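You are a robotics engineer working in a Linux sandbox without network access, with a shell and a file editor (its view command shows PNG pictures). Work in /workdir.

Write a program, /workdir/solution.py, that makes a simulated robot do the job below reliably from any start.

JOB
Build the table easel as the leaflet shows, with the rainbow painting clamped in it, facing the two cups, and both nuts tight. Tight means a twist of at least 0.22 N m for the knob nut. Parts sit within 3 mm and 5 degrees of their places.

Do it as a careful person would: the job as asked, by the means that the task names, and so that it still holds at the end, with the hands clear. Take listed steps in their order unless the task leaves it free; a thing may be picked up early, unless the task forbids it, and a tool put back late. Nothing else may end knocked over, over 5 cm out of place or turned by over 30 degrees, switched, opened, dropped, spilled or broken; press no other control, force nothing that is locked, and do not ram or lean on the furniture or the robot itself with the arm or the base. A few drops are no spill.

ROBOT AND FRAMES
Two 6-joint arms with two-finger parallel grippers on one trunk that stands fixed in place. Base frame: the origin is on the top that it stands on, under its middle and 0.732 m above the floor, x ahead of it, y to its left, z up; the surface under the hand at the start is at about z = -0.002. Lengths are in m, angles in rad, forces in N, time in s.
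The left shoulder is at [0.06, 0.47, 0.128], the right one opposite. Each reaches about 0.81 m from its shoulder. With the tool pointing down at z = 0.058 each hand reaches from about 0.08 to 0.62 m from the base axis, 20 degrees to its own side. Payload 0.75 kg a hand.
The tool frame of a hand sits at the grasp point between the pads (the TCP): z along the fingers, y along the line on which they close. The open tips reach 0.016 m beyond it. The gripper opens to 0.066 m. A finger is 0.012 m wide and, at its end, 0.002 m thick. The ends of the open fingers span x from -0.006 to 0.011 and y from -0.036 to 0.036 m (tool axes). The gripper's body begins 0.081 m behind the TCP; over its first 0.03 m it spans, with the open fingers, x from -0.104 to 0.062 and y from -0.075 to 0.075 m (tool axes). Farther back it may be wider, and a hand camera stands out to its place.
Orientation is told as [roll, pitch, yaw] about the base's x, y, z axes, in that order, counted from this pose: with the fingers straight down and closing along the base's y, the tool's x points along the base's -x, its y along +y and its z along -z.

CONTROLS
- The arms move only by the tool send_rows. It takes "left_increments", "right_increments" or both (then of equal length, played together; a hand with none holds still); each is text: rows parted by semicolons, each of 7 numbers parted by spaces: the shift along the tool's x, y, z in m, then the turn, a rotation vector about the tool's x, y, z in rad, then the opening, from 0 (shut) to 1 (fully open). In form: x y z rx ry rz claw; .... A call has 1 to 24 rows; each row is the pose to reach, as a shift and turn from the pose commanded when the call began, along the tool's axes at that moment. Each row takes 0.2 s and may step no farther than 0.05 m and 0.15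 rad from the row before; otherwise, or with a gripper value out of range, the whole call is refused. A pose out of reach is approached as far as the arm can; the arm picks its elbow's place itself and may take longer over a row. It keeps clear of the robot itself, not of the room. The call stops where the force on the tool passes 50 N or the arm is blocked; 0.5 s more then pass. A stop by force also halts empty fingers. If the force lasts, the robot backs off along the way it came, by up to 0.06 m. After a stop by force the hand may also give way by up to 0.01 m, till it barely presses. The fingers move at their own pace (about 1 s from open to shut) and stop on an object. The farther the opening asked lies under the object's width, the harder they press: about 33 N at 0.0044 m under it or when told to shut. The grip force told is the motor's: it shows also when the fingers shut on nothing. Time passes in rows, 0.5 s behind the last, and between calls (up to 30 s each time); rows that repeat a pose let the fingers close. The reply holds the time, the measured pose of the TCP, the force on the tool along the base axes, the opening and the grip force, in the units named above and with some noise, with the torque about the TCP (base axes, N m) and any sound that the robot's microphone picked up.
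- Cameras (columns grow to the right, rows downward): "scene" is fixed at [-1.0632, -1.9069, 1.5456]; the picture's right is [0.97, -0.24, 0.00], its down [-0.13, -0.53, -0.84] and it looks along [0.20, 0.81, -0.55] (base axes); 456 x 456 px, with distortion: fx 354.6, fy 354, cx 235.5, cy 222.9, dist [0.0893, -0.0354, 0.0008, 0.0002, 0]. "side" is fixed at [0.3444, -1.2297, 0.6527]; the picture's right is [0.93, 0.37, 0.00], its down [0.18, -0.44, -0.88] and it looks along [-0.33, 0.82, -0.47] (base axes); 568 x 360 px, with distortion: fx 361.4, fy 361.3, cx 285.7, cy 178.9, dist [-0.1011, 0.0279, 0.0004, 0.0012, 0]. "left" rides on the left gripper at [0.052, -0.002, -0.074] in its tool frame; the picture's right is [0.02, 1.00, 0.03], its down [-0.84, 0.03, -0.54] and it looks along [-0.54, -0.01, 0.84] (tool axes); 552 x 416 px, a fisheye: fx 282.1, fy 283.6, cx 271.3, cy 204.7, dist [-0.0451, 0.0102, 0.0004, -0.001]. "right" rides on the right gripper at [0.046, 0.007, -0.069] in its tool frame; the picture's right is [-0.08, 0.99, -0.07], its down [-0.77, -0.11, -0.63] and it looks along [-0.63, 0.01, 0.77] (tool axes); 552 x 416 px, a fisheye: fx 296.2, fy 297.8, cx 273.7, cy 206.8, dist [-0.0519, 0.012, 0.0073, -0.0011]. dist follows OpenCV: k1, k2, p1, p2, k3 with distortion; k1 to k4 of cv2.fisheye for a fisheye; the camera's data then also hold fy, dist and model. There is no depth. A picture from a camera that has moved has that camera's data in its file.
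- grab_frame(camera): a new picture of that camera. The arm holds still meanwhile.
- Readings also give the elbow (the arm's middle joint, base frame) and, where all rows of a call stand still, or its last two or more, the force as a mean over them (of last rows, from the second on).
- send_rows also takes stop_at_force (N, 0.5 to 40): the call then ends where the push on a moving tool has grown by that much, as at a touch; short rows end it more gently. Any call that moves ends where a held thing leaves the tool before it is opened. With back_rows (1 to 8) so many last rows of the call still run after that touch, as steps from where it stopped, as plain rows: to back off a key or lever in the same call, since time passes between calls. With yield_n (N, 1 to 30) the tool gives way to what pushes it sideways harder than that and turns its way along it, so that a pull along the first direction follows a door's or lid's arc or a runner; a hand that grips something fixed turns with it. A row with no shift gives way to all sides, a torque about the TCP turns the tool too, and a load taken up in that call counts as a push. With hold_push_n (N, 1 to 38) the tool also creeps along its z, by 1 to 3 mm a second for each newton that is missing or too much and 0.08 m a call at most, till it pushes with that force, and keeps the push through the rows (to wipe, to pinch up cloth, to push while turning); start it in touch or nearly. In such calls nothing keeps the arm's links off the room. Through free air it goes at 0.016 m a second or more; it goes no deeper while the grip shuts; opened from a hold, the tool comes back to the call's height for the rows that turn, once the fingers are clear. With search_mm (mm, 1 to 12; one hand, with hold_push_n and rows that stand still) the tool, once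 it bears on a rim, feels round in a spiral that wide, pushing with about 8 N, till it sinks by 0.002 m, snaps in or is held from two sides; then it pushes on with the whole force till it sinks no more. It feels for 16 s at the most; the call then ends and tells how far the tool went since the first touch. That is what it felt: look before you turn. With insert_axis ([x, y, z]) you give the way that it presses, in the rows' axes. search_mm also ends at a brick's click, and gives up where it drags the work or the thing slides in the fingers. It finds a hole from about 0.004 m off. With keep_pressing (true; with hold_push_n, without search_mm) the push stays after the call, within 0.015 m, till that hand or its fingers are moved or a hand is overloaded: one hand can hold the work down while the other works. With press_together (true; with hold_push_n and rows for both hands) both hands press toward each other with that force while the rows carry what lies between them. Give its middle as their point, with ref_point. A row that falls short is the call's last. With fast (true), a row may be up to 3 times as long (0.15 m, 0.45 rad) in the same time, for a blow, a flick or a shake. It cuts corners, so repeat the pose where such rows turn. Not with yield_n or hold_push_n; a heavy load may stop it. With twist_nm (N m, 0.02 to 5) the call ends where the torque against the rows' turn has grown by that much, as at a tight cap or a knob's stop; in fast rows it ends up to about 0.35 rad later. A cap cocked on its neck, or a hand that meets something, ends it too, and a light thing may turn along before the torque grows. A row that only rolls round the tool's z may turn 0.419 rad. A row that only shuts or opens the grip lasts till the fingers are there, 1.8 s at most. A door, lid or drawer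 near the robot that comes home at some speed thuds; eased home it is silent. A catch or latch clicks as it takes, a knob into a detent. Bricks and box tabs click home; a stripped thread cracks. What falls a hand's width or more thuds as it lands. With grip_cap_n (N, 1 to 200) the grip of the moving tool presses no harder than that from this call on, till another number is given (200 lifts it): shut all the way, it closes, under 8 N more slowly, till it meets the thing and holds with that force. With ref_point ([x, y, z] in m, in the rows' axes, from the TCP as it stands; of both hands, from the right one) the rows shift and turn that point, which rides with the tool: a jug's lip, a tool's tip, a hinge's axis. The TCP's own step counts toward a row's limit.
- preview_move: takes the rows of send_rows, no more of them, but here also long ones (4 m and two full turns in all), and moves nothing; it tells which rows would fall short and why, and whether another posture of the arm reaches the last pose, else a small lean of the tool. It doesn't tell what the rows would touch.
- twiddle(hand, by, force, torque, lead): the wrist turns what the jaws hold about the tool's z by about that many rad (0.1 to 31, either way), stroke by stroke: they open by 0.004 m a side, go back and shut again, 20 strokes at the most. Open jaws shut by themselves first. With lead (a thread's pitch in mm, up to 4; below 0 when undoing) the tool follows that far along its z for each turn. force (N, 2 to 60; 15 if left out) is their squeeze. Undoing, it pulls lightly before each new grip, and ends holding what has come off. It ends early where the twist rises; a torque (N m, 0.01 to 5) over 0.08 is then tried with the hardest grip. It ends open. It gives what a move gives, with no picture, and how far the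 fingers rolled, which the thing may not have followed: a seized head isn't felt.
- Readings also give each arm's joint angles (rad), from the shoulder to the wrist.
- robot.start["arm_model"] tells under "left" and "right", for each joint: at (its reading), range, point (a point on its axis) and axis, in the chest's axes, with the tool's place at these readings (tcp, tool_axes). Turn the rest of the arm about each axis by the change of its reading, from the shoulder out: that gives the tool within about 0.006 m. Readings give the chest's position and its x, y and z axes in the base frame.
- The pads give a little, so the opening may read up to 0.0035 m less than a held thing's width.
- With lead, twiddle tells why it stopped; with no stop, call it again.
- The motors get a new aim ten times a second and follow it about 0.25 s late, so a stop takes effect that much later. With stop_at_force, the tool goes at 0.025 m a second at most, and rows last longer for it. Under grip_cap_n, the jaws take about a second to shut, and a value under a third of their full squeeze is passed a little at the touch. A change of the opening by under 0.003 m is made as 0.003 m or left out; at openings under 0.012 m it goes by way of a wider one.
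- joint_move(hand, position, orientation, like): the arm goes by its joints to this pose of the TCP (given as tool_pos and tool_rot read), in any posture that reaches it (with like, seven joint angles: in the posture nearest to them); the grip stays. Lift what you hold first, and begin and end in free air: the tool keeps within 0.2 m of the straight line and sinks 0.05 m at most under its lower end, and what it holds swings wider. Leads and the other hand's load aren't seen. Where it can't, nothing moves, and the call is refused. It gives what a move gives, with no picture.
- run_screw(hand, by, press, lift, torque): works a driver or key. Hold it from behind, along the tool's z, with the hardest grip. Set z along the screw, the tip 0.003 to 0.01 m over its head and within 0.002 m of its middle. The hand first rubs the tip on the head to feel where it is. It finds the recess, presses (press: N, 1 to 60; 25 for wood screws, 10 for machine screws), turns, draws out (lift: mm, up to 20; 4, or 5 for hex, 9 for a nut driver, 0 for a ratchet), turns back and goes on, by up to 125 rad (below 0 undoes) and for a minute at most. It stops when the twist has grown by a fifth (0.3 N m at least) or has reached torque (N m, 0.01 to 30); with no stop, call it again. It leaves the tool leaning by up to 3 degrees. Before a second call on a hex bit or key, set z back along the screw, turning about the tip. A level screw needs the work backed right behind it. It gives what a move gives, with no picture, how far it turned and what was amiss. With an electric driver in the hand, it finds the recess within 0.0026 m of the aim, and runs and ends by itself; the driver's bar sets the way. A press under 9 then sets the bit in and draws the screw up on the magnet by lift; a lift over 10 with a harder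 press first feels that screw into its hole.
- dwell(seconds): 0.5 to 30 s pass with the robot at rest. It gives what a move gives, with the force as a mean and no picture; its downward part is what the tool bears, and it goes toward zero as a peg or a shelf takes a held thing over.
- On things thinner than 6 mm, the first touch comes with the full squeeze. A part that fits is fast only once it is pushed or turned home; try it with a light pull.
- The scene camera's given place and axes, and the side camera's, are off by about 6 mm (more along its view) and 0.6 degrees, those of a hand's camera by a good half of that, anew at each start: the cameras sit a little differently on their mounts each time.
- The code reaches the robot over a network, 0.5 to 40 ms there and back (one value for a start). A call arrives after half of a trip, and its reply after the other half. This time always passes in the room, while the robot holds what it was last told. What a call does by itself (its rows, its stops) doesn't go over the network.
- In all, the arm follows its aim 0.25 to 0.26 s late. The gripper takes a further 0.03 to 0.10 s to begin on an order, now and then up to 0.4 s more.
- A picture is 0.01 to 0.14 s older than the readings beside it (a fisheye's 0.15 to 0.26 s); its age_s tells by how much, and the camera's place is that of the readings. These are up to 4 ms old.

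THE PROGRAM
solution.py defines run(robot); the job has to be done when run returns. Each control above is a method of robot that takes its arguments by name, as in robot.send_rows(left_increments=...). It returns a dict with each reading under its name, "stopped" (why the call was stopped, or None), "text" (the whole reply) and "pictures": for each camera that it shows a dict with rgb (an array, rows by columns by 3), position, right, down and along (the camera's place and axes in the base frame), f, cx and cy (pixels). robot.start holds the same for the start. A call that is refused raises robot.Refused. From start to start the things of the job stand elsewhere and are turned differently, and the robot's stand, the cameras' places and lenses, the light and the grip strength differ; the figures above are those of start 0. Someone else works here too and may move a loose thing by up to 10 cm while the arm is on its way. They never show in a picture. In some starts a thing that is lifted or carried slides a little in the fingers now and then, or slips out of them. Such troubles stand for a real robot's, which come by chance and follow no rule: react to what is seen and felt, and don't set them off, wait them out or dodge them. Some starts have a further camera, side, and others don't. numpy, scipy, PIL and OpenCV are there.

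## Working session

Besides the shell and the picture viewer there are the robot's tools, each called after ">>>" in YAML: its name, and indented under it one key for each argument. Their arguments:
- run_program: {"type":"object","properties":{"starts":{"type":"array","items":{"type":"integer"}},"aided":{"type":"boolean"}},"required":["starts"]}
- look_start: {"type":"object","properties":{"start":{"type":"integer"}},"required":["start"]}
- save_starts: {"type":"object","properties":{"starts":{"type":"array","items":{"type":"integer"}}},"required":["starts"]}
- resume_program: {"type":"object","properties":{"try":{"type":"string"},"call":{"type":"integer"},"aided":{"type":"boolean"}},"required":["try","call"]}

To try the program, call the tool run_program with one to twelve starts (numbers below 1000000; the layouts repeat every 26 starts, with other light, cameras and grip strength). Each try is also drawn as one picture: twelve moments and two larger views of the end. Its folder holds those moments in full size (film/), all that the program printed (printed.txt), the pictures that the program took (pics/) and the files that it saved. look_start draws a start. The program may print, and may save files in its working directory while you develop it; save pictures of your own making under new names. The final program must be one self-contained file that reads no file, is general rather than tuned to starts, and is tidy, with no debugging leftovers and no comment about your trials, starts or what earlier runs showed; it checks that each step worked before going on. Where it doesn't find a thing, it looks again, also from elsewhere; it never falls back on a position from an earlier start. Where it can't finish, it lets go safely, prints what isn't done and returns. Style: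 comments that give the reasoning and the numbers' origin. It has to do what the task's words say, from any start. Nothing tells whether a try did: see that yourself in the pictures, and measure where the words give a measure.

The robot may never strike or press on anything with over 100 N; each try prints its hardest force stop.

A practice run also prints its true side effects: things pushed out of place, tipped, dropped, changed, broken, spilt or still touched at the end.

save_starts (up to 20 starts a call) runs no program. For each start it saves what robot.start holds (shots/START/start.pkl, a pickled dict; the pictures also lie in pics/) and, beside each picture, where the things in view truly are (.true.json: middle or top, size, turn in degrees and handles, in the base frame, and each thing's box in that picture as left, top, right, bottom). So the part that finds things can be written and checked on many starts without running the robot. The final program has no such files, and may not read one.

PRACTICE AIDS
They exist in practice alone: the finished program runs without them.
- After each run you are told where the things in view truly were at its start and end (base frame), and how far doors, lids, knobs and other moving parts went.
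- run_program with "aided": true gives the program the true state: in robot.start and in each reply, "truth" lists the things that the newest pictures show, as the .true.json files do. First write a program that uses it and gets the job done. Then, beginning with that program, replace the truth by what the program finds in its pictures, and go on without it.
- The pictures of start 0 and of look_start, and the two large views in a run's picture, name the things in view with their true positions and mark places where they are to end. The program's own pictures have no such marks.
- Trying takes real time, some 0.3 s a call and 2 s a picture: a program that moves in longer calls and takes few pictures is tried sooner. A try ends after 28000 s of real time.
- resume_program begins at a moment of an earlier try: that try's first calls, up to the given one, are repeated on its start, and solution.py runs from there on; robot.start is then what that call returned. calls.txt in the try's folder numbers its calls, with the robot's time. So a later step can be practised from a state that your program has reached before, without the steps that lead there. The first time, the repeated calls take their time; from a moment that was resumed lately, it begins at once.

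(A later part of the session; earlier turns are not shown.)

```bash
cd /workdir && cat src/i_* src/j_*
```

```text
# ----------------------------------------------------------------------------
# Keeping clear of things
# ----------------------------------------------------------------------------

# The robot's own fixed parts and the wall behind the table, measured in the pictures (mm).
ARM_PLATE = Shape([box((-115, 108), 110, (0, 20))], step=1)
ARM_COLUMN = Shape([rod(0, [(0, 80), (165, 70)], sides=12)], step=1)
MAST = Shape([rod(0, [(0, 58), (135, 45)], sides=12), rod((-10, 0, 0), [(135, 35), (900, 35)], sides=12)], step=1)
WALL = Shape([box((790, 900), 1000, (0, 900))], step=1)
BOARD_TOP = 20 * MM       # the boards and stands that the parts come on are no higher


class Space:
    """What one arm has to keep clear of, as things stand now."""

    FAR = 0.04       # greater distances aren't worked out

    def __init__(self, arm, ground, but=(), other_arm=True):
        self.arm, self.ground = arm, ground
        self.bodies = arm.belief.bodies(but=[arm.load, *but])
        self.other = arm.other.balls(arm.other.posture, arm.other.width) if other_arm else None
        self.load = np.zeros((0, 3))
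        if arm.load and arm.load not in but:
            self.load = apply(arm.load.value, arm.load.shape.sparse * arm.belief.size)

    def clearance(self, postures, width=None, reaching_in=False):
        """The least gap for each posture. Fingers that reach in for a part may come down beside or over its board."""
        centres, radii = self.arm.balls(postures, self.arm.width if width is None else width)
        T = self.arm.root @ self.arm.kin.forward(np.atleast_2d(postures))
        centres = np.concatenate([self.load @ T[:, :3, :3].transpose(0, 2, 1) + T[:, None, :3, 3], centres], 1)
        radii = np.r_[np.zeros(len(self.load)), radii]
        small = len(self.load) + 2 * len(FINGER_BALLS)
        radii[small:] += 3 * MM       # the hand's body and the links are known less well than the fingers
        gaps = np.hypot(np.maximum(centres[..., 2] - BOARD_TOP, 0), self.ground.clutter_at(centres))
        if reaching_in:
            gaps[:, :small] = 1
        gaps = np.minimum(gaps, centres[..., 2])
        for body in self.bodies:
            local = body.local(centres)
            near = np.maximum(body.shape.low - local, local - body.shape.high).max(2) < radii + self.FAR
            if body.shape is ARM_COLUMN:
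                near[:, -8:] = False       # the upper arm is joined to it
            if near.any():
                gaps[near] = np.minimum(gaps[near], body.shape.distance(local[near]) * body.size)
        if self.other:
            apart = cdist(centres.reshape(-1, 3), self.other[0][0]) - self.other[1] - 10 * MM
            gaps = np.minimum(gaps, apart.min(1).reshape(gaps.shape))
        gaps = np.minimum((gaps - radii).min(1), self.FAR)
        return gaps if reaching_in else np.minimum(gaps, 20 * MM + self.arm.kin.elbow_room(T) / 4)

    def path(self, start, end, margin, random):
        """Postures that lead from start to end, or None: two trees of clear moves are grown till they meet."""
        at_ends = self.clearance([start, end]) - 1 * MM

        def toward(a, b):
            """The farthest posture to which the straight way from a to b is clear."""
            postures = np.linspace(a, b, 2 + int(travel(a, b) / 0.008))
            # Near ends that are tight, the margin may build up gradually.
            need = np.minimum(at_ends[0] + 0.1 * travel(start, postures), at_ends[1] + 0.1 * travel(end, postures))
            for k in range(0, len(postures), 30):
                blocked = self.clearance(postures[k:k + 30]) < np.minimum(need[k:k + 30], margin)
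                if blocked.any():
                    return postures[int(0.8 * (k + blocked.argmax()))]
            return b

        if toward(start, end) is end:
            return [end]
        # The trees grow toward postures above the straight way, and toward any near its ends.
        n, kin = 400, self.arm.kin
        raised = kin.forward(start + np.clip(random.uniform(-0.5, 1.5, (n, 1)), 0, 1) * (end - start))
        inward = unit((kin.shoulder - raised[:, :3, 3]) * [1, 1, 0])
        raised[:, :3, 3] += random.uniform(0, 0.3, (n, 1)) * Z + random.uniform(0, 0.2, (n, 1)) * inward
        near = kin.forward(random.choice([start, end], n) + random.normal(size=(n, 6)) * random.uniform(0.03, 0.5, (n, 1)))
        goals, reach = kin.solve(np.stack([raised, near], 1).reshape(-1, 4, 4))
        trees = [[[start]], [[end]]]      # each branch is the whole way from its root
        for i, goal in enumerate(goals[reach > 0.03]):
            ways = [None, None]
            for side in (i % 2, 1 - i % 2):
                branch = trees[side][travel(np.array([way[-1] for way in trees[side]]), goal).argmin()]
                goal = toward(branch[-1], goal)
                ways[side] = branch + [goal]
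                if travel(branch[-1], goal) < 0.015:
                    break
                trees[side].append(ways[side])
            if all(ways) and ways[0][-1] is ways[1][-1]:
                corners, direct = ways[0] + ways[1][-2::-1], [0]
                while direct[-1] < len(corners) - 1:
                    ahead = range(len(corners) - 1, direct[-1] + 1, -1)
                    direct.append(next((k for k in ahead if toward(corners[direct[-1]], corners[k]) is corners[k]), direct[-1] + 1))
                return [corners[k] for k in direct[1:]]
        return None

    def viewpoints(self, points, distance, random, elevation=(25, 85), unlike=()):
        """Postures from which the hand's camera sees these points, best first; unlike lists eyes to differ from."""
        arm, target, n = self.arm, points.mean(0), 4000
        up, round_ = random.uniform(*elevation, n) * DEG, random.uniform(-math.pi, math.pi, n)
        back = np.c_[np.cos(up) * np.cos(round_), np.cos(up) * np.sin(round_), np.sin(up)]
        far = distance * random.uniform(1, 1.6, n)
        right = unit(np.cross(back, random.normal(size=(n, 3))))
        camera = np.tile(np.eye(4), (n, 1, 1))
        camera[:, :3] = np.stack([right, np.cross(right, back), -back, target + far[:, None] * back], 2)
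        # The fingers fill the picture's middle; the open view lies 17 degrees off it.
        postures, margin = arm.postures(camera @ turn(-17 * DEG * X) @ inv(arm.mount))
        cost = far / distance + 0.5 * travel(arm.posture, postures)
        for eye in unlike:
            cost += (back @ unit(eye - target)) ** 4
        k = np.flatnonzero(margin > 0.08)
        k = k[np.argsort(cost[k])[:500]]
        k = k[self.clearance(postures[k], OPEN) > 20 * MM][:40] if len(k) else k
        for i in k:
            eye = camera[i, :3, 3]
            rays, depth = unit(points - eye), np.linalg.norm(points - eye, axis=1)
            seen = cast(self.bodies, eye, rays)[0] > depth - 4 * MM
            if self.other:
                to = self.other[0][0] - eye
                along = np.clip(rays @ to.T, 0, depth[:, None])
                seen &= (np.linalg.norm(to - along[..., None] * rays[:, None], axis=2) > self.other[1] + 2 * MM).all(1)
            cost[i] -= 4 * seen.mean()
        return postures[k[np.argsort(cost[k])]]


def travel(a, b):
    """Roughly how far the hand's parts go between two postures: each joint's turn times its lever in m."""
    return np.linalg.norm((b - a) * [0.5, 0.5, 0.4, 0.2, 0.25, 0.13], axis=-1)


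# ----------------------------------------------------------------------------
# The kinds of parts: how they lie, where they are held, and where they go
# ----------------------------------------------------------------------------

def ring(count, axis=Z):
    return [turn(axis * 2 * math.pi * i / count) for i in range(count)]


class Kind:
    """rests: how such a part usually lies. alike: turns that leave it the same. guides: its points that
    have to meet their counterparts, in mm. pinches: point, closing axis, width, the side that the fingers
    come from (or any), and a cost. From that side the tips end 7 mm past the point, however the hand leans.
    """

    def __init__(self, name, shape, rests, alike, guides, pinches):
        self.name, self.shape, self.alike, self.guides = name, shape, np.array(alike), np.array(guides) * MM
        self.rests = [Rest(shape, *rest) for rest in rests]
        grasps = {}
        for (point, closing, width, side, cost), same, sign in itertools.product(pinches, alike, (1, -1)):
            square = pose(frame(np.roll(closing, 1), np.cross(sign * closing, np.roll(closing, 1))))
            for tool in ring(24, closing) @ square:
                across, _, ahead = -side @ tool[:3, :3]
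                if ahead > -0.01:
                    T = same @ moved(tool, (point + side * (7 * ahead + 6 * abs(across) - 7)) * MM)
                    grasps[(T.round(5) + 0.0).tobytes()] = T, width * MM, cost
        self.pads, self.widths, self.costs = [np.array(column) for column in zip(*grasps.values())]

    def grasps(self, size):
        """The tool's pose in the part's axes for each grasp."""
        return scaled(self.pads, size) @ shift(*-PAD)

    def openings(self, size):
        return np.minimum(self.widths * size + 12 * MM, OPEN)


def scaled(T, size):
    T = np.array(T)
    T[..., :3, 3] *= size
    return T


FLAT, SAME, ANY = (0.3, 0.3), ring(1), np.zeros(3)
ENDS_AND_FACES = [a @ b for a in ring(2) for b in ring(2, X)]
MIDDLE, HOLES = [(0, 0, 0)], [(x, 0, 0) for x in POSTS]
KINDS = {kind.name: kind for kind in (
    Kind("base", BASE, [(Z,)], SAME, MIDDLE,
         [((x, y, z), X, 22, Z, cost) for x in (-89.25, 89.25) for y, z, cost in ((54, 13, 0), (-75, 23, 1))]),
    Kind("clamp bar", CLAMP_BAR, [(Z, -1, (3, 5))], SAME, HOLES,
         [((x, -13, 9), Y, 54, Z, abs(x) / 100) for x in (0, -22, 22, -42, 42, -72, 72)]),
    Kind("ledge", LEDGE, [(Z,)], SAME, HOLES,
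         [((x, 1.5, 24), Y, 25, Z, abs(x) / 40) for x in (0, -30, 30, -56, 56, -66, 66, -76, 76)]),
    Kind("upright", UPRIGHT, [(X, 14, (4, 3)), (X, 2, (4, 3))], ring(2), MIDDLE,
         [(2 * side + z * Z, closing, width, side, abs(z - 115) / 50)
          for z in (100, 115, 135, 160) for closing, width, side in ((Y, 14, ANY), (X, 20, Y))]),
    Kind("foot rail", FOOT_RAIL, [(Z, 0, FLAT, 2)], ENDS_AND_FACES, HOLES,
         [((x, 0, 1.5), Y, 32, Z, x / 60) for x in (0, 30, 56, 66, 76)] + [((0, 4, 0), Z, 16, Y, 0)]),
    Kind("painting", PAINTING, [(Z, 5, (4, 1)), (Y, 2, (3, 4), 2), (-Y, 2, (3, 4))], SAME, [(x, 0, -51) for x in POSTS],
         [((x, 0, z), Y, 16, ANY, abs(x) / 100) for x in (0, -26, 26, -52, 52) for z in (-40, 0, 40) if z or abs(x) > 50]),
    Kind("head rail", HEAD_RAIL, [(Z, 0, FLAT, 2)], ENDS_AND_FACES, HOLES,
         [((x, 0, 3.3), Y, 26, Z, x / 100) for x in (0, 20, 38)] + [((0, 3, 0), Z, 12, Y, 0)]),
    Kind("nut", NUT, [(Z, 0, FLAT, 0)], [a @ b for a in ring(12) for b in ring(2, X)], MIDDLE, [((0, 0, 2.5), Y, 30, Z, 0)]),
    Kind("cup", CUP, [(Z, 0, FLAT, 0)], ring(12), MIDDLE, [((0, 0, 20), Y, 36, ANY, 0)]),
    # The tips have to pass a peg's axis, but stay above the rails of its cradle, 5 mm below that.
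    Kind("peg", PEG, [(X, 8, (1.5, 1))], ring(24), [(0, 0, 19)], [((4.2, 0, -13), Y, 16, X, 0)]),
)}


class Part(Thing):
    def __init__(self, belief, kind):
        super().__init__(belief, kind.name, kind.shape)
        self.kind, self.seat = kind, None

    def fall(self):
        """Till it has been seen again, a part that was lost counts as lying right below."""
        self.put(Rest(self.shape, self.T[2, :3]).at(self.body.middle[:2], 0, self.belief.size), spread(20, 20))


class Seat:
    """A part's place on the base, in mm. It goes in along way for depth mm, and has to be well aimed for the
    first narrows of them. hosts are the seats of the parts that its guides meet; without any, that is the base.
    """

    def __init__(self, base, name, place, depth, narrows, hosts=(), way=-Z, R=None):
        self.base, self.kind, self.local, self.part = base, KINDS[name], pose(R, np.array(place) * MM), None
        self.lengths, self.hosts, self.local_way = np.array([depth, narrows]) * MM, hosts, way

    @property
    def T(self):
        return self.base.T @ scaled(self.local, self.base.belief.size)

    @property
    def way(self):
        return self.base.T[:3, :3] @ self.local_way

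    @property
    def depth(self):
        return self.lengths[0] * self.base.belief.size

    @property
    def narrows(self):
        return self.lengths[1] * self.base.belief.size

    def guides(self, T):
        return apply(T, self.kind.guides * self.base.belief.size)

    def before(self, distance):
        """The part's pose this far short of home, given that its hosts stand loosely and may lean."""
        T = moved(self.T, -distance * self.way)
        if not self.hosts:
            return T
        ideal = self.guides(T)
        real = np.array([apply(host.part.T @ inv(host.T), point) for host, point in zip(self.hosts, ideal)])
        skew = wrap(heading(real[-1] - real[0]) - heading(ideal[-1] - ideal[0]))
        return nudged(T, np.r_[(real - ideal).mean(0), skew * Z])


def leaflet_steps(base):
    """The seats, step by step. Each height follows from the parts below it."""
    tip, peg, shoulder = SOCKET_FLOOR + np.array([STUD_TIP, PEG_HOLE, SHOULDER])
    ledge = peg + 8
    groove, clamp, over = ledge + 14, ledge + 14 + 102, tip - shoulder + 10
    uprights = [Seat(base, "upright", (x, 0, SOCKET_FLOOR), BEAM_TOP - SOCKET_FLOOR, 8) for x in POSTS]
    shelf = [Seat(base, "ledge", (0, 0, ledge), tip - ledge, over, uprights)]
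    return [uprights,
            [Seat(base, "foot rail", (0, 0, BEAM_TOP + 8), tip - BEAM_TOP, over, uprights)],
            [Seat(base, "peg", (72 * side, 0, peg), 19, 6, [upright], -side * X, frame(-side * X, Z))
             for side, upright in zip((-1, 1), uprights)],
            shelf,
            [Seat(base, "painting", (0, -20, groove + 51), 18, 14, shelf * 2)],
            [Seat(base, "clamp bar", (0, 0, clamp), tip - clamp, over, uprights)],
            [Seat(base, "head rail", (0, 0, shoulder + 6), tip - shoulder, 8, uprights)],
            [Seat(base, "nut", (x, 0, shoulder + 19), tip - shoulder - 12, 3, [upright]) for x, upright in zip(POSTS, uprights)],
            [Seat(base, "cup", (x, y, RECESS_FLOOR), TRAY_TOP - RECESS_FLOOR, 4) for x, y in RECESSES]]


STANDOFF = 30 * MM      # free moves begin and end this far from a grasp or a seat


def strain(margin):
    """The cost of working this near to a joint's limit."""
    return np.where(margin > 0.04, 0.05 / np.maximum(margin, 0.04), np.inf)


def withdrawal(T):
    """The way by which open fingers leave a part: back along the tool, and up."""
    return unit(Z - T[..., :3, 2])


class Handling:
    """Which arm takes a part and how, and where it has to be set down on the way to be taken anew.

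    Costs are tables by arm and grasp; infinite means that it can't be done.
    """

    def __init__(self, part, arms, ground):
        self.part, self.arms, self.ground, self.size = part, arms, ground, part.belief.size
        self.grasps, self.openings = part.kind.grasps(self.size), part.kind.openings(self.size)
        self.spaces = [Space(arm, ground, but=[part], other_arm=False) for arm in arms]
        body, self.holding = Body(part.shape, np.eye(4), self.size), np.tile(part.kind.costs, (len(arms), 1)).astype(float)
        for (a, arm), g in itertools.product(enumerate(arms), range(len(self.grasps))):
            balls = arm.hand_balls(self.openings[g])
            if (body.distance(apply(self.grasps[g], balls[:, :3])) < balls[:, 3] + 1 * MM).any():
                self.holding[a, g] = np.inf

    def at(self, poses, shifts, allowed=None):
        """Costs of holding the part at each of these poses and at these shifts from it, and of letting go there."""
        allowed = np.isfinite(self.holding if allowed is None else self.holding + allowed)
        costs = np.full((len(poses), *allowed.shape), np.inf)
        for (a, space), opening in itertools.product(enumerate(self.spaces), set(self.openings)):
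            g = np.flatnonzero(allowed[a] & (self.openings == opening))
            if not len(g):
                continue
            tools = (np.array(poses)[:, None] @ self.grasps[g]).reshape(-1, 4, 4)
            _, first, same = np.unique(tools.reshape(-1, 16).round(4) + 0.0, axis=0, return_index=True, return_inverse=True)
            tools = np.array([tools[first]] * (len(shifts) + 3))
            tools[3:, :, :3, 3] += np.array(shifts)[:, None]
            tools[1:3, :, :3, 3] += np.multiply.outer([0.4 * STANDOFF, STANDOFF], withdrawal(tools[0]))
            postures, margin = space.arm.postures(tools)
            cost = strain(margin.min(0)) + np.where(np.ptp(postures, axis=0).max(1) > 2, np.inf, 0)
            gaps = np.full(len(cost), 1.0)
            for stage in postures:
                k = np.flatnonzero(np.isfinite(cost) & (gaps > 1.2 * MM))
                if len(k):
                    gaps[k] = np.minimum(gaps[k], space.clearance(stage[k], opening, reaching_in=True))
            cost += np.where(gaps > 1.2 * MM, 1 * MM / np.maximum(gaps, MM), np.inf)
            lack = -space.arm.kin.elbow_room(tools[0])
            for k in np.flatnonzero(np.isfinite(cost) & (lack > 0)):
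                cost[k] += lack[k] / (20 * MM) if space.arm.allowed(postures[0, k], opening) else np.inf
            costs[:, a, g] = cost[same.ravel()].reshape(len(poses), -1)
        return costs

    def slant(self, poses):
        """On the table, a grasp from straight above is the surest."""
        return 1 + (np.array(poses)[:, None] @ self.grasps)[:, None, :, 2, 2]

    def on_table(self, T, allowed=None):
        return (self.at([T], [1.5 * STANDOFF * Z], allowed) + self.slant([T]))[0]

    def in_seat(self, seat, allowed=None):
        """Costs for each of the part's alike poses in a seat."""
        back = np.linspace(0, seat.depth + STANDOFF, 3 + int(seat.depth / 0.03))[1:]
        return self.at(seat.T @ self.part.kind.alike, np.outer(back, -seat.way), allowed)

    def spots(self, random, keep_out=()):
        """Poses in which the part could be set down, and the costs of holding it there going by reach alone."""
        chart, part = self.ground.chart, self.part
        points = np.dstack([chart.grid, np.zeros(chart.grid.shape[:2])])
        room = self.ground.room
        for body in [*part.belief.bodies(but=[part]), *keep_out]:
            room = np.minimum(room, body.distance(points + min(body.middle[2], 15 * MM) * Z))
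        free = chart.grid[(room > 20 * MM) & (points[..., 0] > 0.05) & (points[..., 0] < 0.55) & (abs(points[..., 1]) < 0.5)]
        rests = [Rest(part.shape, rest.R[2]) for rest in part.kind.rests]
        poses = np.array([rests[i % len(rests)].at(xy, random.uniform(0, 2 * math.pi), self.size)
                          for i, xy in enumerate(random.choice(free, 3000))])
        outline = part.shape.sparse * self.size @ poses[:, :3, :3].transpose(0, 2, 1) + poses[:, None, :3, 3]
        room = chart.read(room, outline).min(1)
        k = np.flatnonzero(room > 12 * MM)[:500]
        costs = np.full((len(k), *self.holding.shape), np.inf)
        for a, arm in enumerate(self.arms):
            tools, balls = poses[k, None] @ self.grasps, arm.hand_balls(OPEN)
            ok = np.isfinite(self.holding[a]) & (tools[..., 2, 2] < 0.1)
            ok[ok] = (tools[ok][:, 2, :3] @ balls[:, :3].T + tools[ok][:, 2, 3:] - balls[:, 3]).min(1) > 1.2 * MM
            costs[:, a][ok] = strain(np.minimum(*[arm.postures(shift(z=up) @ tools[ok])[1] for up in (0, 0.06)]) - 0.04)
        return poses[k], costs + self.slant(poses[k]) + (15 * MM / room[k])[:, None, None]

    def onward(self, spots, finish):
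        """For each spot, the cost of going on from it, given the costs of finishing with each grasp."""
        return (spots + self.holding + finish).min((1, 2)) + 3      # each setting down counts as a poor grasp
```

```bash
cd /workdir && cat src/k_* src/l_* src/m_*
```

```text
# ----------------------------------------------------------------------------
# Moving about and looking
# ----------------------------------------------------------------------------

PAIRS = ("upright", "nut", "cup", "peg")
PARKED = -20       # degrees: turned outward, an arm is out of the other's way
# Inward turn, reach, height, tilt and roll of the first pictures: a near ring and a far one. The hands
# stay as high as they start, and roll so that the fingers don't hide the same things each time.
SURVEY = ([(inward, 0.2, 0.28, -20, roll) for inward, roll in ((-35, 0), (10, 20), (50, -20), (92, 0))]
          + [(inward, 0.33, 0.29, -3, roll) for inward, roll in ((80, 20), (55, -20), (28, 20), (0, -20), (-28, 0))])


class Bench:
    """The robot at its table, and all that it knows of what lies there."""

    def __init__(self, robot):
        self.belief, self.ground, self.random = Belief(), Ground(), np.random.default_rng(0)
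        self.arms = [Arm(robot, self.belief, side) for side in ("left", "right")]
        self.arms[1].other, self.arms[0].other = self.arms
        self.parts = [Part(self.belief, kind) for kind in KINDS.values() for _ in range(1 + (kind.name in PAIRS))]
        self.base = self.parts[0]
        self.belief.fixed = [Body(shape, shift(*arm.kin.shoulder[:2])) for arm in self.arms for shape in (ARM_PLATE, ARM_COLUMN)]
        self.belief.fixed += [Body(MAST, np.eye(4)), Body(WALL, np.eye(4))]

    def go(self, arm, posture):
        arm.regain_aim()
        for margin in (20 * MM, 12 * MM, 5 * MM):
            path = Space(arm, self.ground).path(arm.posture, posture, margin, self.random)
            if path:
                arm.trim = np.zeros(6)
                return arm.follow(path, 0.7 if arm.load else 1)
        raise Trouble(f"the {arm.side} arm finds no clear way")

    def park(self, arm):
        if travel(arm.posture, arm.above(PARKED)) > 0.1:
            self.go(arm, arm.above(PARKED))

    def view(self, points, distance, arms=None, **wishes):
        """A picture of these points, taken by the nearer free hand that can get at them."""
        free = arms or [arm for arm in self.arms if not arm.load]
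        for farther, arm in itertools.product((1, 1.3, 1.7), sorted(free, key=lambda a: norm(points.mean(0) - a.kin.shoulder))):
            space = Space(arm, self.ground, other_arm=bool(arm.other.load))
            for posture in space.viewpoints(points, farther * distance, self.random, **wishes)[:1]:
                if not arm.other.load:
                    self.park(arm.other)
                self.go(arm, posture)
                if arm.opening < OPEN:
                    arm.grip(OPEN)
                return arm.picture()
        raise Trouble("no hand finds a place to look from")

    def track(self, picture, part, slack=((0.1, 0.05), (3, 3))):
        """Fit a part where it is thought to be; failing that, allow for ever more movement (mm, degrees).

        Tells how well it fits, or None if the picture shows too little of it.
        """
        before, best = self.belief.save(), (0, None)
        for i, (mm, degrees) in enumerate(slack):
            part.may_have_moved(mm, degrees)
            fit = Fit(picture, part)
            if fit.count < 12 and i == 0:
                return None
            # The least movement that explains the picture is the likeliest.
            quality = fit.quality and fit.quality * fit.colour_match() - 0.04 * i - 0.1 * max(0, norm(fit.x) - 4)
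            LOG("  fit", part.name, mm, fit.count, round(quality, 2), round(norm(fit.x), 1), level=2)
            if quality > best[0]:
                fit.accept()
                best = quality, self.belief.save()
            self.belief.restore(before)
            if quality > 0.8:
                break
        if best[0] > 0.5:
            self.belief.restore(best[1])
        return best[0]

    def review(self, picture, but=()):
        """Fit the large parts nearby: they tell where the camera is."""
        for part in self.parts:
            if part.known and part not in but and part is not picture.arm.other.load and prominence(picture, part.body) > 0.5:
                self.track(picture, part)

    def detect(self, part, pictures, low=BENCH[0], high=BENCH[1], least=0.58):
        chart = Chart(pictures, np.maximum(low, BENCH[0]), np.minimum(high, BENCH[1]))
        candidates = [c for rest in part.kind.rests for c in chart.candidates(rest, self.belief.size, 8)]
        return choose(part, sorted(candidates, key=lambda c: -c[0])[:12], pictures, least=least)

    def survey(self):
        """Find everything, and learn the arms' errors from seeing the same parts in many postures."""
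        for arm in self.arms:
            self.park(arm)
        pictures = []
        for arm in self.arms:
            for place in SURVEY:
                self.go(arm, arm.above(*place))
                pictures.append(arm.picture())
            learn_camera(arm, pictures[-len(SURVEY):])
        # Till the errors are known the pictures disagree by centimetres, so the base is sought in each alone.
        rest, unlearnt = self.base.kind.rests[0], self.belief.cov.copy()
        candidates = [c for picture in pictures for c in Chart([picture], *BENCH, 6 * MM).candidates(rest, 1, 2)]
        if not choose(self.base, sorted(candidates, key=lambda c: -c[0])[:8], pictures, mm=30):
            raise Trouble("the base is nowhere to be seen")
        # That first step was too large for a linear filter: keep where it led, but learn the certainty anew.
        self.belief.cov = unlearnt
        rest.put(self.base, self.base.T, 30, 8)
        examine(self.base, pictures, 10)
        self.belief.fixed += find_leaflets(pictures)
        for part in self.parts[1:]:
            self.detect(part, pictures)
        self.ground.update(pictures, self.belief.bodies())
        for arm in self.arms:
            eyes = []
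            for _ in range(4):
                picture = self.view(self.base.body.world(BASE.sparse), 0.22, [arm], unlike=eyes)
                self.review(picture)
                eyes.append(picture.eye)

    def inspect(self, part):
        """Look at a loose part from close by. If it has been moved, or was never found, search for it."""
        if part.known:
            middle, distance = part.body.middle, 0.1 + part.shape.radius
            picture = self.view(part.body.world(part.shape.sparse), distance, elevation=(45, 85))
            self.review(picture, but=[part])
            # From afar a part's two ends can be mixed up, so other poses get their chance too.
            quality = self.track(picture, part) or 0
            if self.detect(part, [picture], middle[:2] - 0.06, middle[:2] + 0.06, max(0.6, quality + 0.04)) or quality > 0.6:
                return
            LOG("lost", part.name, quality)
        self.search(part)

    def search(self, part):
        """Look round where the part was last, then all over the table."""
        places = [np.array([x, y, 0]) for y in np.linspace(-0.56, 0.56, 6) for x in (0.13, 0.35, 0.57)]
        last = part.body.middle * [1, 1, 0]
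        places = [last] * 3 * part.known + sorted(places, key=lambda place: norm(place - last))
        part.known, pictures = False, []
        for place in places:
            patch = place + 0.1 * np.array([[x, y, 0.2] for x in (-1, 0, 1) for y in (-1, 0, 1)])
            try:
                pictures.append(self.view(patch, 0.24, elevation=(50, 88), unlike=[p.eye for p in pictures[-2:]]))
            except Trouble:
                continue
            self.review(pictures[-1])
            if self.detect(part, pictures[-3:], place[:2] - 0.25, place[:2] + 0.25):
                return
        raise Trouble(f"a {part.name} is nowhere to be seen")


# ----------------------------------------------------------------------------
# Taking, setting down and fitting parts
# ----------------------------------------------------------------------------

IN_HAND = ((0.7, 0.7), (5, 8), (8, 30))      # mm and degrees by which a held part may have slid


class Fitter(Bench):

    def take(self, arm, part, grasp):
        """Close a hand on a part, looking at it twice more on the way in."""
        size = self.belief.size
        hold, opening = part.kind.grasps(size)[grasp], part.kind.openings(size)[grasp]
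        out = withdrawal(part.T @ hold)
        LOG("take", arm.side, part.name, part.kind.pads[grasp][:3, 3] * 1e3, hold[:3, 2], hold[:3, 0])
        self.park(arm.other)
        arm.grip(opening)
        self.go(arm, arm.postures(moved(part.T @ hold, STANDOFF * out))[0])
        near = 18 * MM      # from here the tips still pass over the part
        for _ in range(2):
            picture = arm.picture()
            self.review(picture, but=[part])
            quality = self.track(picture, part)
            if quality is not None and quality < 0.4:
                raise Trouble(f"the {part.name} is no longer where it was")
            start = moved(part.T @ hold, near * out)
            if max(arm.miss(start, [PAD], out)) > 2 * MM:
                arm.settle(start, -out, [PAD], 1 * MM)
        gone = arm.glide(start, -out, near, 6 * MM, push=4 * MM)
        if gone > near - 3 * MM:
            arm.grip(0)
        LOG("gone", round(gone * 1e3, 1), "width", arm.width)
        # The pads give by up to 3.5 mm.
        if not -4.5 * MM < arm.width - part.kind.widths[grasp] * size < 1 * MM:
            self.let_go(arm, opening)
            raise Trouble(f"the fingers didn't close on the {part.name}")
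        # Closing centres the part between the pads and squares it to them.
        pad = hold @ shift(*PAD)
        actual = pad @ small(gap(np.eye(4), inv(part.T @ pad) @ arm.T @ shift(*PAD)) * [1, 0, 1, 0, 1, 0])
        part.put(arm.T @ shift(*PAD) @ inv(actual), spread((1.5, 0.3, 1.5), (1.5, 2, 1), actual), arm)
        arm.load, arm.release = part, opening

    def lift(self, arm):
        arm.straight(moved(arm.T, 1.5 * STANDOFF * Z))
        self.check_hold(arm)

    def check_hold(self, arm, picture=None):
        picture = picture or arm.picture()
        self.review(picture, but=[arm.load])
        return self.track(picture, arm.load, IN_HAND)

    def let_go(self, arm, opening):
        """Open the hand and draw it back."""
        arm.load = None
        arm.wish = arm.posture      # take the push off first, or the hand would spring forward
        arm.grip(opening)
        arm.straight(moved(arm.T, STANDOFF * withdrawal(arm.T)), 0.2)

    def set_down(self, arm, T):
        part = arm.load
        self.go(arm, arm.postures(moved(T, 1.5 * STANDOFF * Z) @ inv(part.value))[0])
        self.check_hold(arm)
        start = moved(T, 10 * MM * Z) @ inv(part.value)
        arm.settle(start, -Z, [PAD], 2 * MM)
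        arm.glide(start, -Z, 11 * MM, 4 * MM, push=3 * MM)
        Rest(part.shape, T[2, :3]).put(part, T, 3, 3)
        self.let_go(arm, arm.release)

    def fetch(self, seats):
        """Take up the part, with the grasp, that suits one of these seats best. Tells the arm and the seat."""
        kind = seats[0].kind
        loose = [part for part in self.parts if part.kind is kind and not part.seat]
        if not any(part.known for part in loose):
            self.search(loose[0])
        # Of two alike parts, the one farther in goes first, and to the seat that is farther from them both.
        part = min((part for part in loose if part.known), key=lambda part: abs(part.T[1, 3]))
        seat = max(seats, key=lambda seat: sum(norm(gap(seat.T, other.T)[:3]) for other in loose if other is not part))
        for _ in range(5):
            self.inspect(part)
            handling = Handling(part, self.arms, self.ground)
            here = handling.on_table(part.T) + handling.holding
            finish = handling.in_seat(seat).min(0)
            poses, spots = handling.spots(self.random)
            onward = handling.onward(spots, finish)
            for _ in range(2):
                onward = np.minimum(onward, handling.onward(spots, (spots + onward[:, None, None]).min(0)))
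            direct, by_table = here + finish, here + spots + onward[:, None, None]
            LOG("fetch", part.name, "direct", direct.min(), "by table", by_table.min(), "here", here.min(), "finish", finish.min())
            if np.isfinite(direct.min()) and direct.min() <= by_table.min():
                a, grasp = np.unravel_index(direct.argmin(), direct.shape)
                self.take(self.arms[a], part, grasp)
                self.lift(self.arms[a])
                return self.arms[a], seat
            self.shift_part(handling, poses, by_table)
        raise Trouble(f"no grasp of the {part.name} suits its place")

    def shift_part(self, handling, poses, costs):
        """Carry a part to the cheapest of these spots at which the hand has room."""
        for k in np.argsort(costs.min((1, 2)))[:60]:
            checked = costs[k] + handling.on_table(poses[k], costs[k]) / 100
            if checked.min() < costs[k].min() + 1:
                a, grasp = np.unravel_index(checked.argmin(), checked.shape)
                self.take(self.arms[a], handling.part, grasp)
                self.lift(self.arms[a])
                return self.set_down(self.arms[a], poses[k])
        raise Trouble(f"the {handling.part.name} can't be taken where it lies")

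    def doubt(self, part, seat):
        """How unsure it is, across the way in, where a held part's guides are against what they are to meet."""
        across, doubts = np.eye(3) - np.outer(seat.way, seat.way), []
        for point, host in zip(seat.guides(seat.before(seat.depth)), [host.part for host in seat.hosts] or [self.base]):
            A = across @ twists(shift(*-point))[:3] @ (part.jacobian() - host.jacobian())
            doubts.append(math.sqrt(np.trace(A @ self.belief.cov @ A.T)))
        return max(doubts)

    def watch(self, arm, seat, eyes):
        """Have the other hand look at the held part and its seat together: then the arms' errors drop out."""
        mouth = seat.guides(seat.before(seat.depth))
        points = (mouth[:, None] + 14 * MM * np.vstack([np.eye(3), -np.eye(3)])).reshape(-1, 3)
        picture = self.view(points, 0.11 + norm(mouth[-1] - mouth[0]) / 3, elevation=(5, 70), unlike=eyes[-2:])
        eyes.append(picture.eye)
        self.check_hold(arm, picture)

    def insert(self, arm, seat):
        """Bring the held part into its seat, and keep hold of it. Tells how far short of home it stopped."""
        part, space = arm.load, Space(arm, self.ground, but=[arm.load], other_arm=False)
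        stages = np.array([seat.before(back) for back in np.linspace(0, seat.depth + STANDOFF, 6)])
        postures, margin = arm.postures(stages[:, None] @ part.kind.alike @ inv(part.value))
        gaps = np.min([space.clearance(stage, arm.release, reaching_in=True) for stage in postures], 0)
        costs = strain(margin.min(0) + 0.03) + np.where(gaps > 0, 1 * MM / (abs(gaps) + 0.2 * MM), np.inf)
        if not np.isfinite(costs.min()):
            raise Trouble(f"as it is held now, the {part.name} can't be put in")
        part.relabel(inv(part.kind.alike[costs.argmin()]))
        self.go(arm, postures[-1, costs.argmin()])

        def tool(back):
            return seat.before(back) @ inv(part.value)

        eyes, run_up = [], 5 * MM
        for attempt in range(5):
            self.check_hold(arm)
            for look in range(5):
                guides = seat.guides(part.value)
                across, along = arm.miss(tool(seat.depth + run_up), guides, seat.way)
                LOG("insert miss", round(across * 1e3, 1), round(along * 1e3, 1), "doubt", round(self.doubt(part, seat) * 1e3, 2))
                if across > 0.7 * MM or along > 3 * MM:
                    arm.settle(tool(seat.depth + run_up), seat.way, guides, (0.5 if look else 1.5) * MM)
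                if look and across < 3 * MM and self.doubt(part, seat) < (0.4 + 0.15 * look) * MM:
                    break
                self.watch(arm, seat, eyes)
            start = tool(seat.depth + run_up)
            gone = arm.glide(start, seat.way, run_up + seat.narrows, 3 * MM, push=6 * MM) - run_up
            LOG("entered", round(gone * 1e3, 1), "of", round(seat.narrows * 1e3, 1))
            if gone > seat.narrows - 1 * MM:
                break
            self.check_hold(arm, arm.other.picture())
            LOG("blocked at", gap(seat.before(seat.depth), part.T) * 1e3, DEV['reply'][arm.side + '_contact_force'])
            arm.straight(start, 0.1)
        else:
            raise Trouble(f"the {part.name} doesn't go in")
        short = -arm.glide(tool(0), seat.way, 1 * MM, 8 * MM)
        LOG("short", round(short * 1e3, 1))
        return short


# ----------------------------------------------------------------------------
# The job
# ----------------------------------------------------------------------------

FOOTPRINT = Shape([box(100, (-112, 70), (0, BEAM_TOP))], step=12 * MM)
# Where the beam should stand for both hands to reach every seat (m ahead of the robot), going by the
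# grasp planner: with the cups toward the robot, and with the cups away from it.
STANDS = ((-90 * DEG, 0.22, 0.29), (90 * DEG, 0.19, 0.26))


class Job(Fitter):

    def __init__(self, robot):
        super().__init__(robot)
        self.steps = leaflet_steps(self.base)

    def misplacement(self, places):
        """0 for the best place (x, y, yaw) of the base, 1 at the edge of those that will do."""
        x, y, yaw = np.moveaxis(places, -1, 0)
        return np.min([np.linalg.norm([(2 * x - near - far) / (far - near), y / 0.05, wrap(yaw - facing) / (20 * DEG)], axis=0)
                       for facing, near, far in STANDS], 0)

    def base_route(self):
        """Poses through which to slide the base to a good place, past the boards and as few parts as can be."""
        chart, size, base = self.ground.chart, self.belief.size, self.base
        points = np.dstack([chart.grid, np.full(chart.grid.shape[:2], 10 * MM)])
        fixed = np.min([self.ground.clutter] + [body.distance(points) for body in self.belief.fixed], 0)
        fixed -= ndimage.distance_transform_edt(fixed <= 0) * chart.cell
        loose = [part for part in self.parts[1:] if part.known and not part.seat]
        layers = [fixed] + [part.body.distance(points * [1, 1, 0] + part.body.middle * Z) for part in loose]
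        rim = FOOTPRINT.points[FOOTPRINT.points[:, 2] == 0] @ [size, size * 1j, 0]
        now = np.r_[base.T[:2, 3], heading(base.T[:3, 0])]

        def along(routes):
            corners = np.concatenate([np.tile(now, (len(routes), 1, 1)), routes.reshape(-1, 3, 3)], 1)
            return np.concatenate([np.linspace(corners[:, i], corners[:, i + 1], 7, axis=1) for i in range(3)], 1)

        def cost(routes):
            places = along(routes)
            swept = (places[..., :2] @ [1, 1j])[..., None] + rim * np.exp(1j * places[..., 2:])
            cells = np.stack([swept.real, swept.imag], -1)
            gaps = np.array([chart.read(layer, cells).min(2) for layer in layers])
            lack = np.maximum(np.minimum(gaps[:, :, :1] - 2 * MM, 12 * MM) - gaps, 0).max(2)
            length = abs(np.diff(swept, axis=1)).max(2).sum(1)
            return lack[0] / (3 * MM) + (lack[1:] > 0).sum(0) + 2 * self.misplacement(places[:, -1]) ** 2 + 3 * length, lack

        facing, near, far = self.random.choice(STANDS, 1500).T
        ends = np.c_[self.random.uniform(near, far), 0 * near, now[2] + wrap(facing - now[2])]
        shares = np.sort(np.c_[self.random.uniform(size=(len(ends), 3, 2)), np.ones((len(ends), 3, 1))]).transpose(0, 2, 1)
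        routes = (now + shares * (ends - now)[:, None]).reshape(-1, 9)
        route = seek(lambda routes: cost(routes)[0], routes, [0.04, 0.04, 0.2] * 2 + [0.02, 0.02, 0.1], self.random)
        LOG("route", now, route, cost(route[None])[0], cost(route[None])[1].ravel() * 1e3)
        return ([shift(x, y) @ turn(yaw * Z) for x, y, yaw in along(route[None])[0]],
                [part for part, lack in zip(loose, cost(route[None])[1][1:, 0]) if lack > 0])

    def place_base(self):
        """The tops of the uprights are within both hands' reach only with the base near the robot and square to it."""
        for _ in range(12):
            if self.misplacement(np.r_[self.base.T[:2, 3], heading(self.base.T[:3, 0])]) < 1.2:
                return
            route, in_the_way = self.base_route()
            if in_the_way:
                self.inspect(in_the_way[0])
                handling = Handling(in_the_way[0], self.arms, self.ground)
                poses, spots = handling.spots(self.random, [Body(FOOTPRINT, T, 1.3 * self.belief.size) for T in route[::2]])
                self.shift_part(handling, poses, spots + handling.on_table(handling.part.T) + handling.holding)
            else:
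                self.slide_base(route)
        raise Trouble("the base can't be brought within reach")

    def slide_base(self, route):
        """Slide the base by a side rail, as far along the route as one grasp allows."""
        handling = Handling(self.base, self.arms, self.ground)
        costs = np.maximum.accumulate(handling.at(route, [0 * Z]) + handling.slant(route) + handling.holding)
        last = np.isfinite(costs.min((1, 2))).sum() - 1
        if last < 1:
            raise Trouble("no hand can get hold of the base")
        a, grasp = np.unravel_index(costs[last].argmin(), costs[last].shape)
        arm = self.arms[a]
        self.take(arm, self.base, grasp)
        hold = inv(route[0]) @ arm.T
        arm.follow(arm.postures(np.array(route[:last + 1]) @ hold)[0], 0.25)
        self.base.kind.rests[0].put(self.base, route[last], 6, 4)
        self.let_go(arm, arm.release)
        self.inspect(self.base)

    def fit(self, seats):
        arm, seat = self.fetch(seats)
        part = arm.load
        self.insert(arm, seat)
        part.put(seat.before(0), spread(0.5, 0.5), self.base)
        part.seat, seat.part = seat, part
        self.let_go(arm, arm.release)
        picture = self.view(part.body.world(part.shape.sparse), 0.1 + part.shape.radius, elevation=(10, 70))
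        self.review(picture, but=[part])
        quality = self.track(picture, part)
        LOG("SEATED", part.name, quality, gap(seat.T, part.T) * 1e3, level=0)
```

```bash
cd /workdir && cat tools/hooks.py tools/build.py exp/j1.py exp/j4.py tools/res tools/lg tools/lgs
```

```text
# ---- development hooks (not part of the final program)
import pickle,os,sys,time,traceback,io
np.set_printoptions(precision=2,suppress=True,linewidth=200)
DEV=dict(calls=0,pic=0,t0=time.time(),log=None,truth={},pending=None,clock=0)
def LOG(*a,level=1):
    if DEV['log'] is None: DEV['log']=open('log.txt','w')
    print('%d|%4d'%(level,DEV['calls']),*a,file=DEV['log'],flush=True)
    if level==0: print(*a)
class Proxy:
    def __init__(s,r): s.r=r;s.start=r.start;s.Refused=r.Refused
    def __getattr__(s,n):
        def f(**k):
            DEV['calls']+=1;o=getattr(s.r,n)(**k);DEV['reply']=o if 'left_width' in o else DEV.get('reply');DEV['clock']=o.get('clock',DEV['clock'])
            if n=='grab_frame': DEV['truth']=o.get('truth') or []
            elif n!='preview_move':
                x=[l for l in o['text'].split('\n') if 'joints allow' not in l and not l.startswith(('left_','right_','chest','clock','truth')) and l.strip()]
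                if x: LOG('SAID',n,x,o['stopped'])
            return o
        return f
def _globals():
    G={id(v):k for k,v in globals().items() if isinstance(v,Shape)};G.update({id(v):'KINDS[%r]'%k for k,v in KINDS.items()});return G
def snapshot(obj,path):
    G=_globals()
    class P(pickle.Pickler):
        def persistent_id(s,o):
            if isinstance(o,Proxy): return 'DEV["robot"]'
            if isinstance(o,type) and globals().get(o.__name__) is o: return o.__name__
            return G.get(id(o))
    P(open(path,'wb')).dump(obj)
def unsnap(path):
    class U(pickle.Unpickler):
        def persistent_load(s,k): return eval(k)
    return U(open(path,'rb')).load()
def flush_pic():
    """Save the last picture with the state after it was used."""
    if DEV['pending']:
        n,p,tr=DEV['pending'];DEV['pending']=None;job=DEV['job'];c,rgb,g=p.cache,p.rgb,job.ground
        p.cache,p.rgb,job.ground={},rgb.astype(np.uint8),None
        snapshot((p,job,tr),'st/p%03d.pkl'%n);p.cache,p.rgb,job.ground=c,rgb,g
_pic,_call=Arm.picture,Arm.call
def picture(s):
    flush_pic();p=_pic(s);DEV['pic']+=1;LOG('PIC',DEV['pic'],s.side);DEV['pending']=(DEV['pic'],p,DEV['truth']);return p
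def call(s,*a,**k): flush_pic();return _call(s,*a,**k)
Arm.picture,Arm.call=picture,call
def mark(name):
    job=DEV['job'];flush_pic();job.ground.chart.pictures=[]
    snapshot((job,DEV['calls'],DEV['pic']),'st/c%04d.pkl'%DEV['calls']);LOG('MARK',name,'real',round(time.time()-DEV['t0']),'cpu',round(time.process_time()),'clock',DEV['clock'])
def begin(robot):
    os.makedirs('st',exist_ok=True);DEV['robot']=Proxy(robot);DEV['reply']=robot.start
    if RESUME and robot.start.get('clock',1)>0: DEV['job'],DEV['calls'],DEV['pic']=unsnap(RESUME)
    else: DEV['job']=Job(DEV['robot'])
    return DEV['job']
RESUME=None
#!/usr/bin/env python3
"""build.py final | dev [extra.py ...]"""
import sys,glob,re,py_compile
s=''.join(open(f).read() for f in sorted(glob.glob('/workdir/src/*.py')))
if sys.argv[1]=='final':
    s=''.join(l for l in s.splitlines(True) if not re.match(r'\s*LOG\(',l))
    assert 'LOG(' not in s
else:
    s+=''.join('\n\n'+open(f).read() for f in sys.argv[2:])
open('/workdir/solution.py','w').write(s);py_compile.compile('/workdir/solution.py',doraise=True);print(len(s.splitlines()),'lines')
def run(robot):
    job=begin(robot)
    try:
        if not job.base.known:
            job.survey();mark('surveyed');LOG([p.name for p in job.parts if not p.known],level=0)
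        job.place_base()
        for seats in job.steps:
            while [s for s in seats if not s.part]:
                mark(seats[0].kind.name);job.fit([s for s in seats if not s.part])
        mark('end')
    except Exception: LOG(traceback.format_exc()[-500:],level=0)
    flush_pic()
def run(robot):
    job=begin(robot)
    try:
        arm=job.arms[1];seat=job.steps[7][0];nut=seat.part;pegs=job.steps[2]
        pts=np.vstack([s.part.body.world(PEG.sparse[PEG.sparse[:,2]<=0]) for s in pegs])
        job.review(job.view(pts,.17,[arm.other],elevation=(0,40)))
        def look(tag):
            p=arm.other.picture();job.review(p,but=[s.part for s in pegs])
            for s in pegs: job.track(p,s.part,((2,2),))
            LOG(tag,[(t['centre'][1],t['tilt']) for t in DEV['truth'] if t['name']=='ledge peg'],np.array([gap(s.before(0),s.part.T)[:3]@s.way*1e3 for s in pegs]),'tool',gap(seat.T,arm.T)[:3]*1e3,[t['centre'][:2] for t in DEV['truth'] if t['name']=='head rail'],DEV['clock'])
        def tool(roll,up=0):
            T=pose(TOOL_DOWN,seat.T[:3,3]+(13*MM+up)*Z);q=arm.postures(T)[0]
            return T@turn((roll-q[5])*Z)
        def roll(by,step,**o):
            arm.play(arm.wish+np.outer(np.linspace(0,by,2+int(abs(by)/step))[1:],np.eye(6)[5]),**o)
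        look('start')
        for i in range(3): arm.call('dwell',seconds=30)
        look('dwelt')
        arm.grip(.046);job.go(arm,arm.postures(tool(-2.7,25*MM))[0])
        arm.settle(tool(-2.7,3*MM),-Z,[PAD],1*MM);mark('ready')
        for stroke in range(3):
            arm.grip(0,grip_cap_n=6);look('shut')
            if stroke==0:
                for i in range(2): arm.call('dwell',seconds=30)
                look('dwelt')
            for to in range(2):
                roll(2.7,.14,twist_nm=.15);look('rolled')
            arm.grip(.046);look('open')
            roll(-5.4,.14)
    except Exception: LOG(traceback.format_exc()[-300:],level=0)
    flush_pic()
#!/bin/bash
# res RUN CALL [exp] : build a dev program that resumes from that checkpoint
d=$(ls -d /workdir/runs/$1* | tail -1)
printf "RESUME='%s/st/c%04d.pkl'\n" $d $2 > /workdir/tmp/resume.py
python3 /workdir/tools/build.py dev /workdir/tools/hooks.py /workdir/tmp/resume.py ${3:-/workdir/exp/j1.py}
#!/bin/bash
# lg RUN from_call [to_call] [level]
d=$(ls -d /workdir/runs/$1* | tail -1)
awk -F'|' -v a=${2:-0} -v b=${3:-99999} -v l=${4:-1} '{n=$2+0} ($1+0<=l && n>=a && n<=b && $1 ~ /^[0-9]$/) {print substr($0,3,230)}' $d/log.txt
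#!/bin/bash
/workdir/tools/lg "$@" | sed -E 's/([0-9]\.[0-9]{2})[0-9]+/\1/g' | cut -c1-150 | awk '/PIC/{printf "[%s%s] ",$3,substr($4,1,1);next}/ settle /{printf "s%s(%s) ",$3,$4;next}/insert miss/{printf "m%s/d%s ",$4,$7;next}{$1=$1;print}'
```

```bash
cd /workdir && cat tools/off.py tools/ed.py; cat exp/j5.py; ls runs; du -sh runs; df -h /workdir | tail -1; free -m
```

```text
"""Offline access to dev runs: from off import *; job=ck('016_start9',151); show('016_start9',[43,44])"""
import sys,glob,os;sys.path.insert(0,'/workdir/tools')
exec(open('/workdir/tools/dev.py').read())
class Fake:
    Refused=Exception
    def preview_move(s,**k): return {'text':''}
DEV={'robot':Fake()}
def rundir(r): return sorted(glob.glob(f'/workdir/runs/{r}*'))[-1]
def unsnap(path):
    class U(pickle.Unpickler):
        def persistent_load(s,k): return eval(k)
    return U(open(path,'rb')).load()
def ck(r,n=None): return unsnap(f'{rundir(r)}/st/c{n:04d}.pkl' if n else sorted(glob.glob(rundir(r)+'/st/c*'))[-1])[0]
def pic(r,n):
    p,job,tr=unsnap(f'{rundir(r)}/st/p{n:03d}.pkl');p.rgb=p.rgb.astype(np.float32)
    if glob.glob(rundir(r)+'/st/c*'): job.ground=ck(r).ground
    return p,job,tr
def show(r,ns,cols=2,f=1.5,raw=False,crop=None):
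    ims=[]
    for n in ns:
        p,job,tr=pic(r,n)
        im=cv2.resize(p.rgb.astype(np.uint8),None,fx=f,fy=f,interpolation=cv2.INTER_CUBIC) if raw else overlay(p,job.belief,f,mask=False)
        if crop: im=im[::-1,::-1][int(crop[1]*f):int(crop[3]*f),int(crop[0]*f):int(crop[2]*f)][::-1,::-1]
        ims.append(im)
    sheet(ims,min(cols,len(ims)),labels=list(ns))
if __name__=='__main__':
    a=sys.argv;show(a[1],eval('list(%s)'%a[2]) if 'range' in a[2] else [int(x) for x in a[2].split(',')],**eval('dict(%s)'%(a[3] if len(a)>3 else '')))
def sub(path,a,b):
    import glob
    path=glob.glob('/workdir/src/'+path+'*')[0] if '/' not in path else path
    s=open(path).read();assert s.count(a)==1,(path,a,s.count(a));open(path,'w').write(s.replace(a,b))
def run(robot):
    job=begin(robot)
    try:
        part=[p for p in job.parts if p.name=='painting'][0];arm=job.arms[0];s=job.belief.size
        def look(tag):
            p=arm.picture();r=DEV['reply']
            LOG(tag,[(t['centre'],t['yaw'],t.get('tilt')) for t in DEV['truth'] if 'paint' in t['name']],arm.width,r['left_grasp_force'],arm.T[:3,3]*1e3,r['left_contact_force'],level=0);return p
        tip=np.array([4.5,0,16])*MM
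        def press(T,by):
            job.go(arm,arm.postures(moved(T,.03*Z))[0]);start=moved(T,.006*Z);arm.settle(start,-Z,[tip],.8*MM)
            LOG('gone',arm.glide(start,-Z,.02,.003,push=by),level=0)
        if abs(part.T[0,2])>.8:
            hold=pose(frame(-Y,-Z),8*s*MM*Y)@shift(*-tip)
            press(part.T@hold,.005);look('pressed')
            T0=part.T;W=arm.root@arm.kin.forward(arm.wish)
            route=[nudged(T0,np.array(d)) for d in ([0,0,0,0,0,-.4],[0,0,0,0,0,-1.3])]
            arm.follow(arm.postures(np.array(route)@inv(T0)@W)[0],.2);look('dragged')
            part.kind.rests[1].put(part,route[-1],8,6);job.let_go(arm,OPEN);job.inspect(part);mark('dragged')
        L,H=102*MM*s,16*MM*s
        pivot=part.T@shift(0,-H/2,-L/2)
        def tool(theta,a):
            A,B=np.array([0,H,L-a]),np.array([0,3*MM,L])
            y=unit(A-B);z=np.cross(SX*X,y);y=y*np.sign(-z[1]);z=z*np.sign(-z[1])
            return pivot@turn(-theta*X)@pose(np.column_stack([SX*X,y,z]),(A+B)/2)@shift(*-tip),norm(A-B)
        th=np.linspace(0,90,25)[1:]*DEG;a=np.linspace(60,50,25)[1:]*MM
        best=[]
        for SX in (1,-1):
            q,m=arm.postures(np.array([tool(*v)[0] for v in zip(th,a)]));c=Space(arm,job.ground,but=[part]).clearance(q,.04,True)
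            LOG(SX,m.min(),c.min(),c[-1],level=0);best.append(m.min())
        SX=(1,-1)[np.argmax(best)]
        T,w=tool(0,.060)
        press(T,.005);look('there');mark('there')
        arm.grip(w-.001);edge=np.array([0,-H/2,-L/2])
        for k in range(9):
            now=math.atan2(part.T[2,2],part.T[2,1])
            if now>88*DEG: break
            more=min(20*DEG,91*DEG-now);P=apply(part.T,edge)*[1,1,0];axis=-part.T[:3,0]
            M=lambda t: shift(*P)@turn(axis*more*t)@shift(*-P)
            fwd=np.cross(axis,Z);T0=arm.T;W=arm.root@arm.kin.forward(arm.wish)
            goal=pose(W[:3,:3],T0[:3,3]-8*MM*Z+4*MM*fwd*(now<50*DEG))
            rows=[];w0=arm.width
            for t in np.linspace(0,1,5)[1:]:
                q=arm.postures(M(t)@between(W,goal,t))[0];arm.lead,arm.wish=np.clip(arm.lead+3*(q-arm.wish),-FRICTION,FRICTION),q
                arm.opening=w0-.0031 if now<35*DEG else arm.opening
                aim=arm.kin.forward(arm.order(q));rows.append(arm.rows(np.array([aim]),arm.opening)['left_increments'])
            arm.aim=aim;arm.call('send_rows',left_increments=';'.join(rows))
            part.put(arm.T@inv(T0)@part.T,spread((1,4,4),(5,1,1)))
            q=job.track(look(k),part);LOG('fit',q,math.atan2(part.T[2,2],part.T[2,1])/DEG,apply(part.T,edge)*1e3,apply(inv(part.T)@arm.T,[tip+arm.width/2*Y,tip-arm.width/2*Y]).ravel()*1e3,level=0)
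        job.let_go(arm,OPEN);look('end')
    except Exception: LOG(traceback.format_exc()[-300:],level=0)
    flush_pic()
003_start4
004_start4
006_start4
007_start0
007_start1
007_start10
007_start11
007_start2
007_start3
007_start4
007_start5
007_start6
007_start7
007_start8
007_start9
008_start4
009_start4
010_start4
011_start4
012_start4
013_start4
014_start4
015_start5
015_start7
016_start9
017_start9
018_start4
018_start9
019_start4
019_start9
020_start9
021_start9
022_start9
023_start9
024_start9
025_start9
026_start9
027_start9
028_start9
029_start9
030_start10
030_start20
030_start8
031_start20
032_start20
033_start20
034_start20
1.3G	runs
/dev/vda        252G  2.9G   79G   4% /
               total        used        free      shared  buff/cache   available
Mem:            3984         351        3563          13         292        3633
Swap:              0           0           0
```

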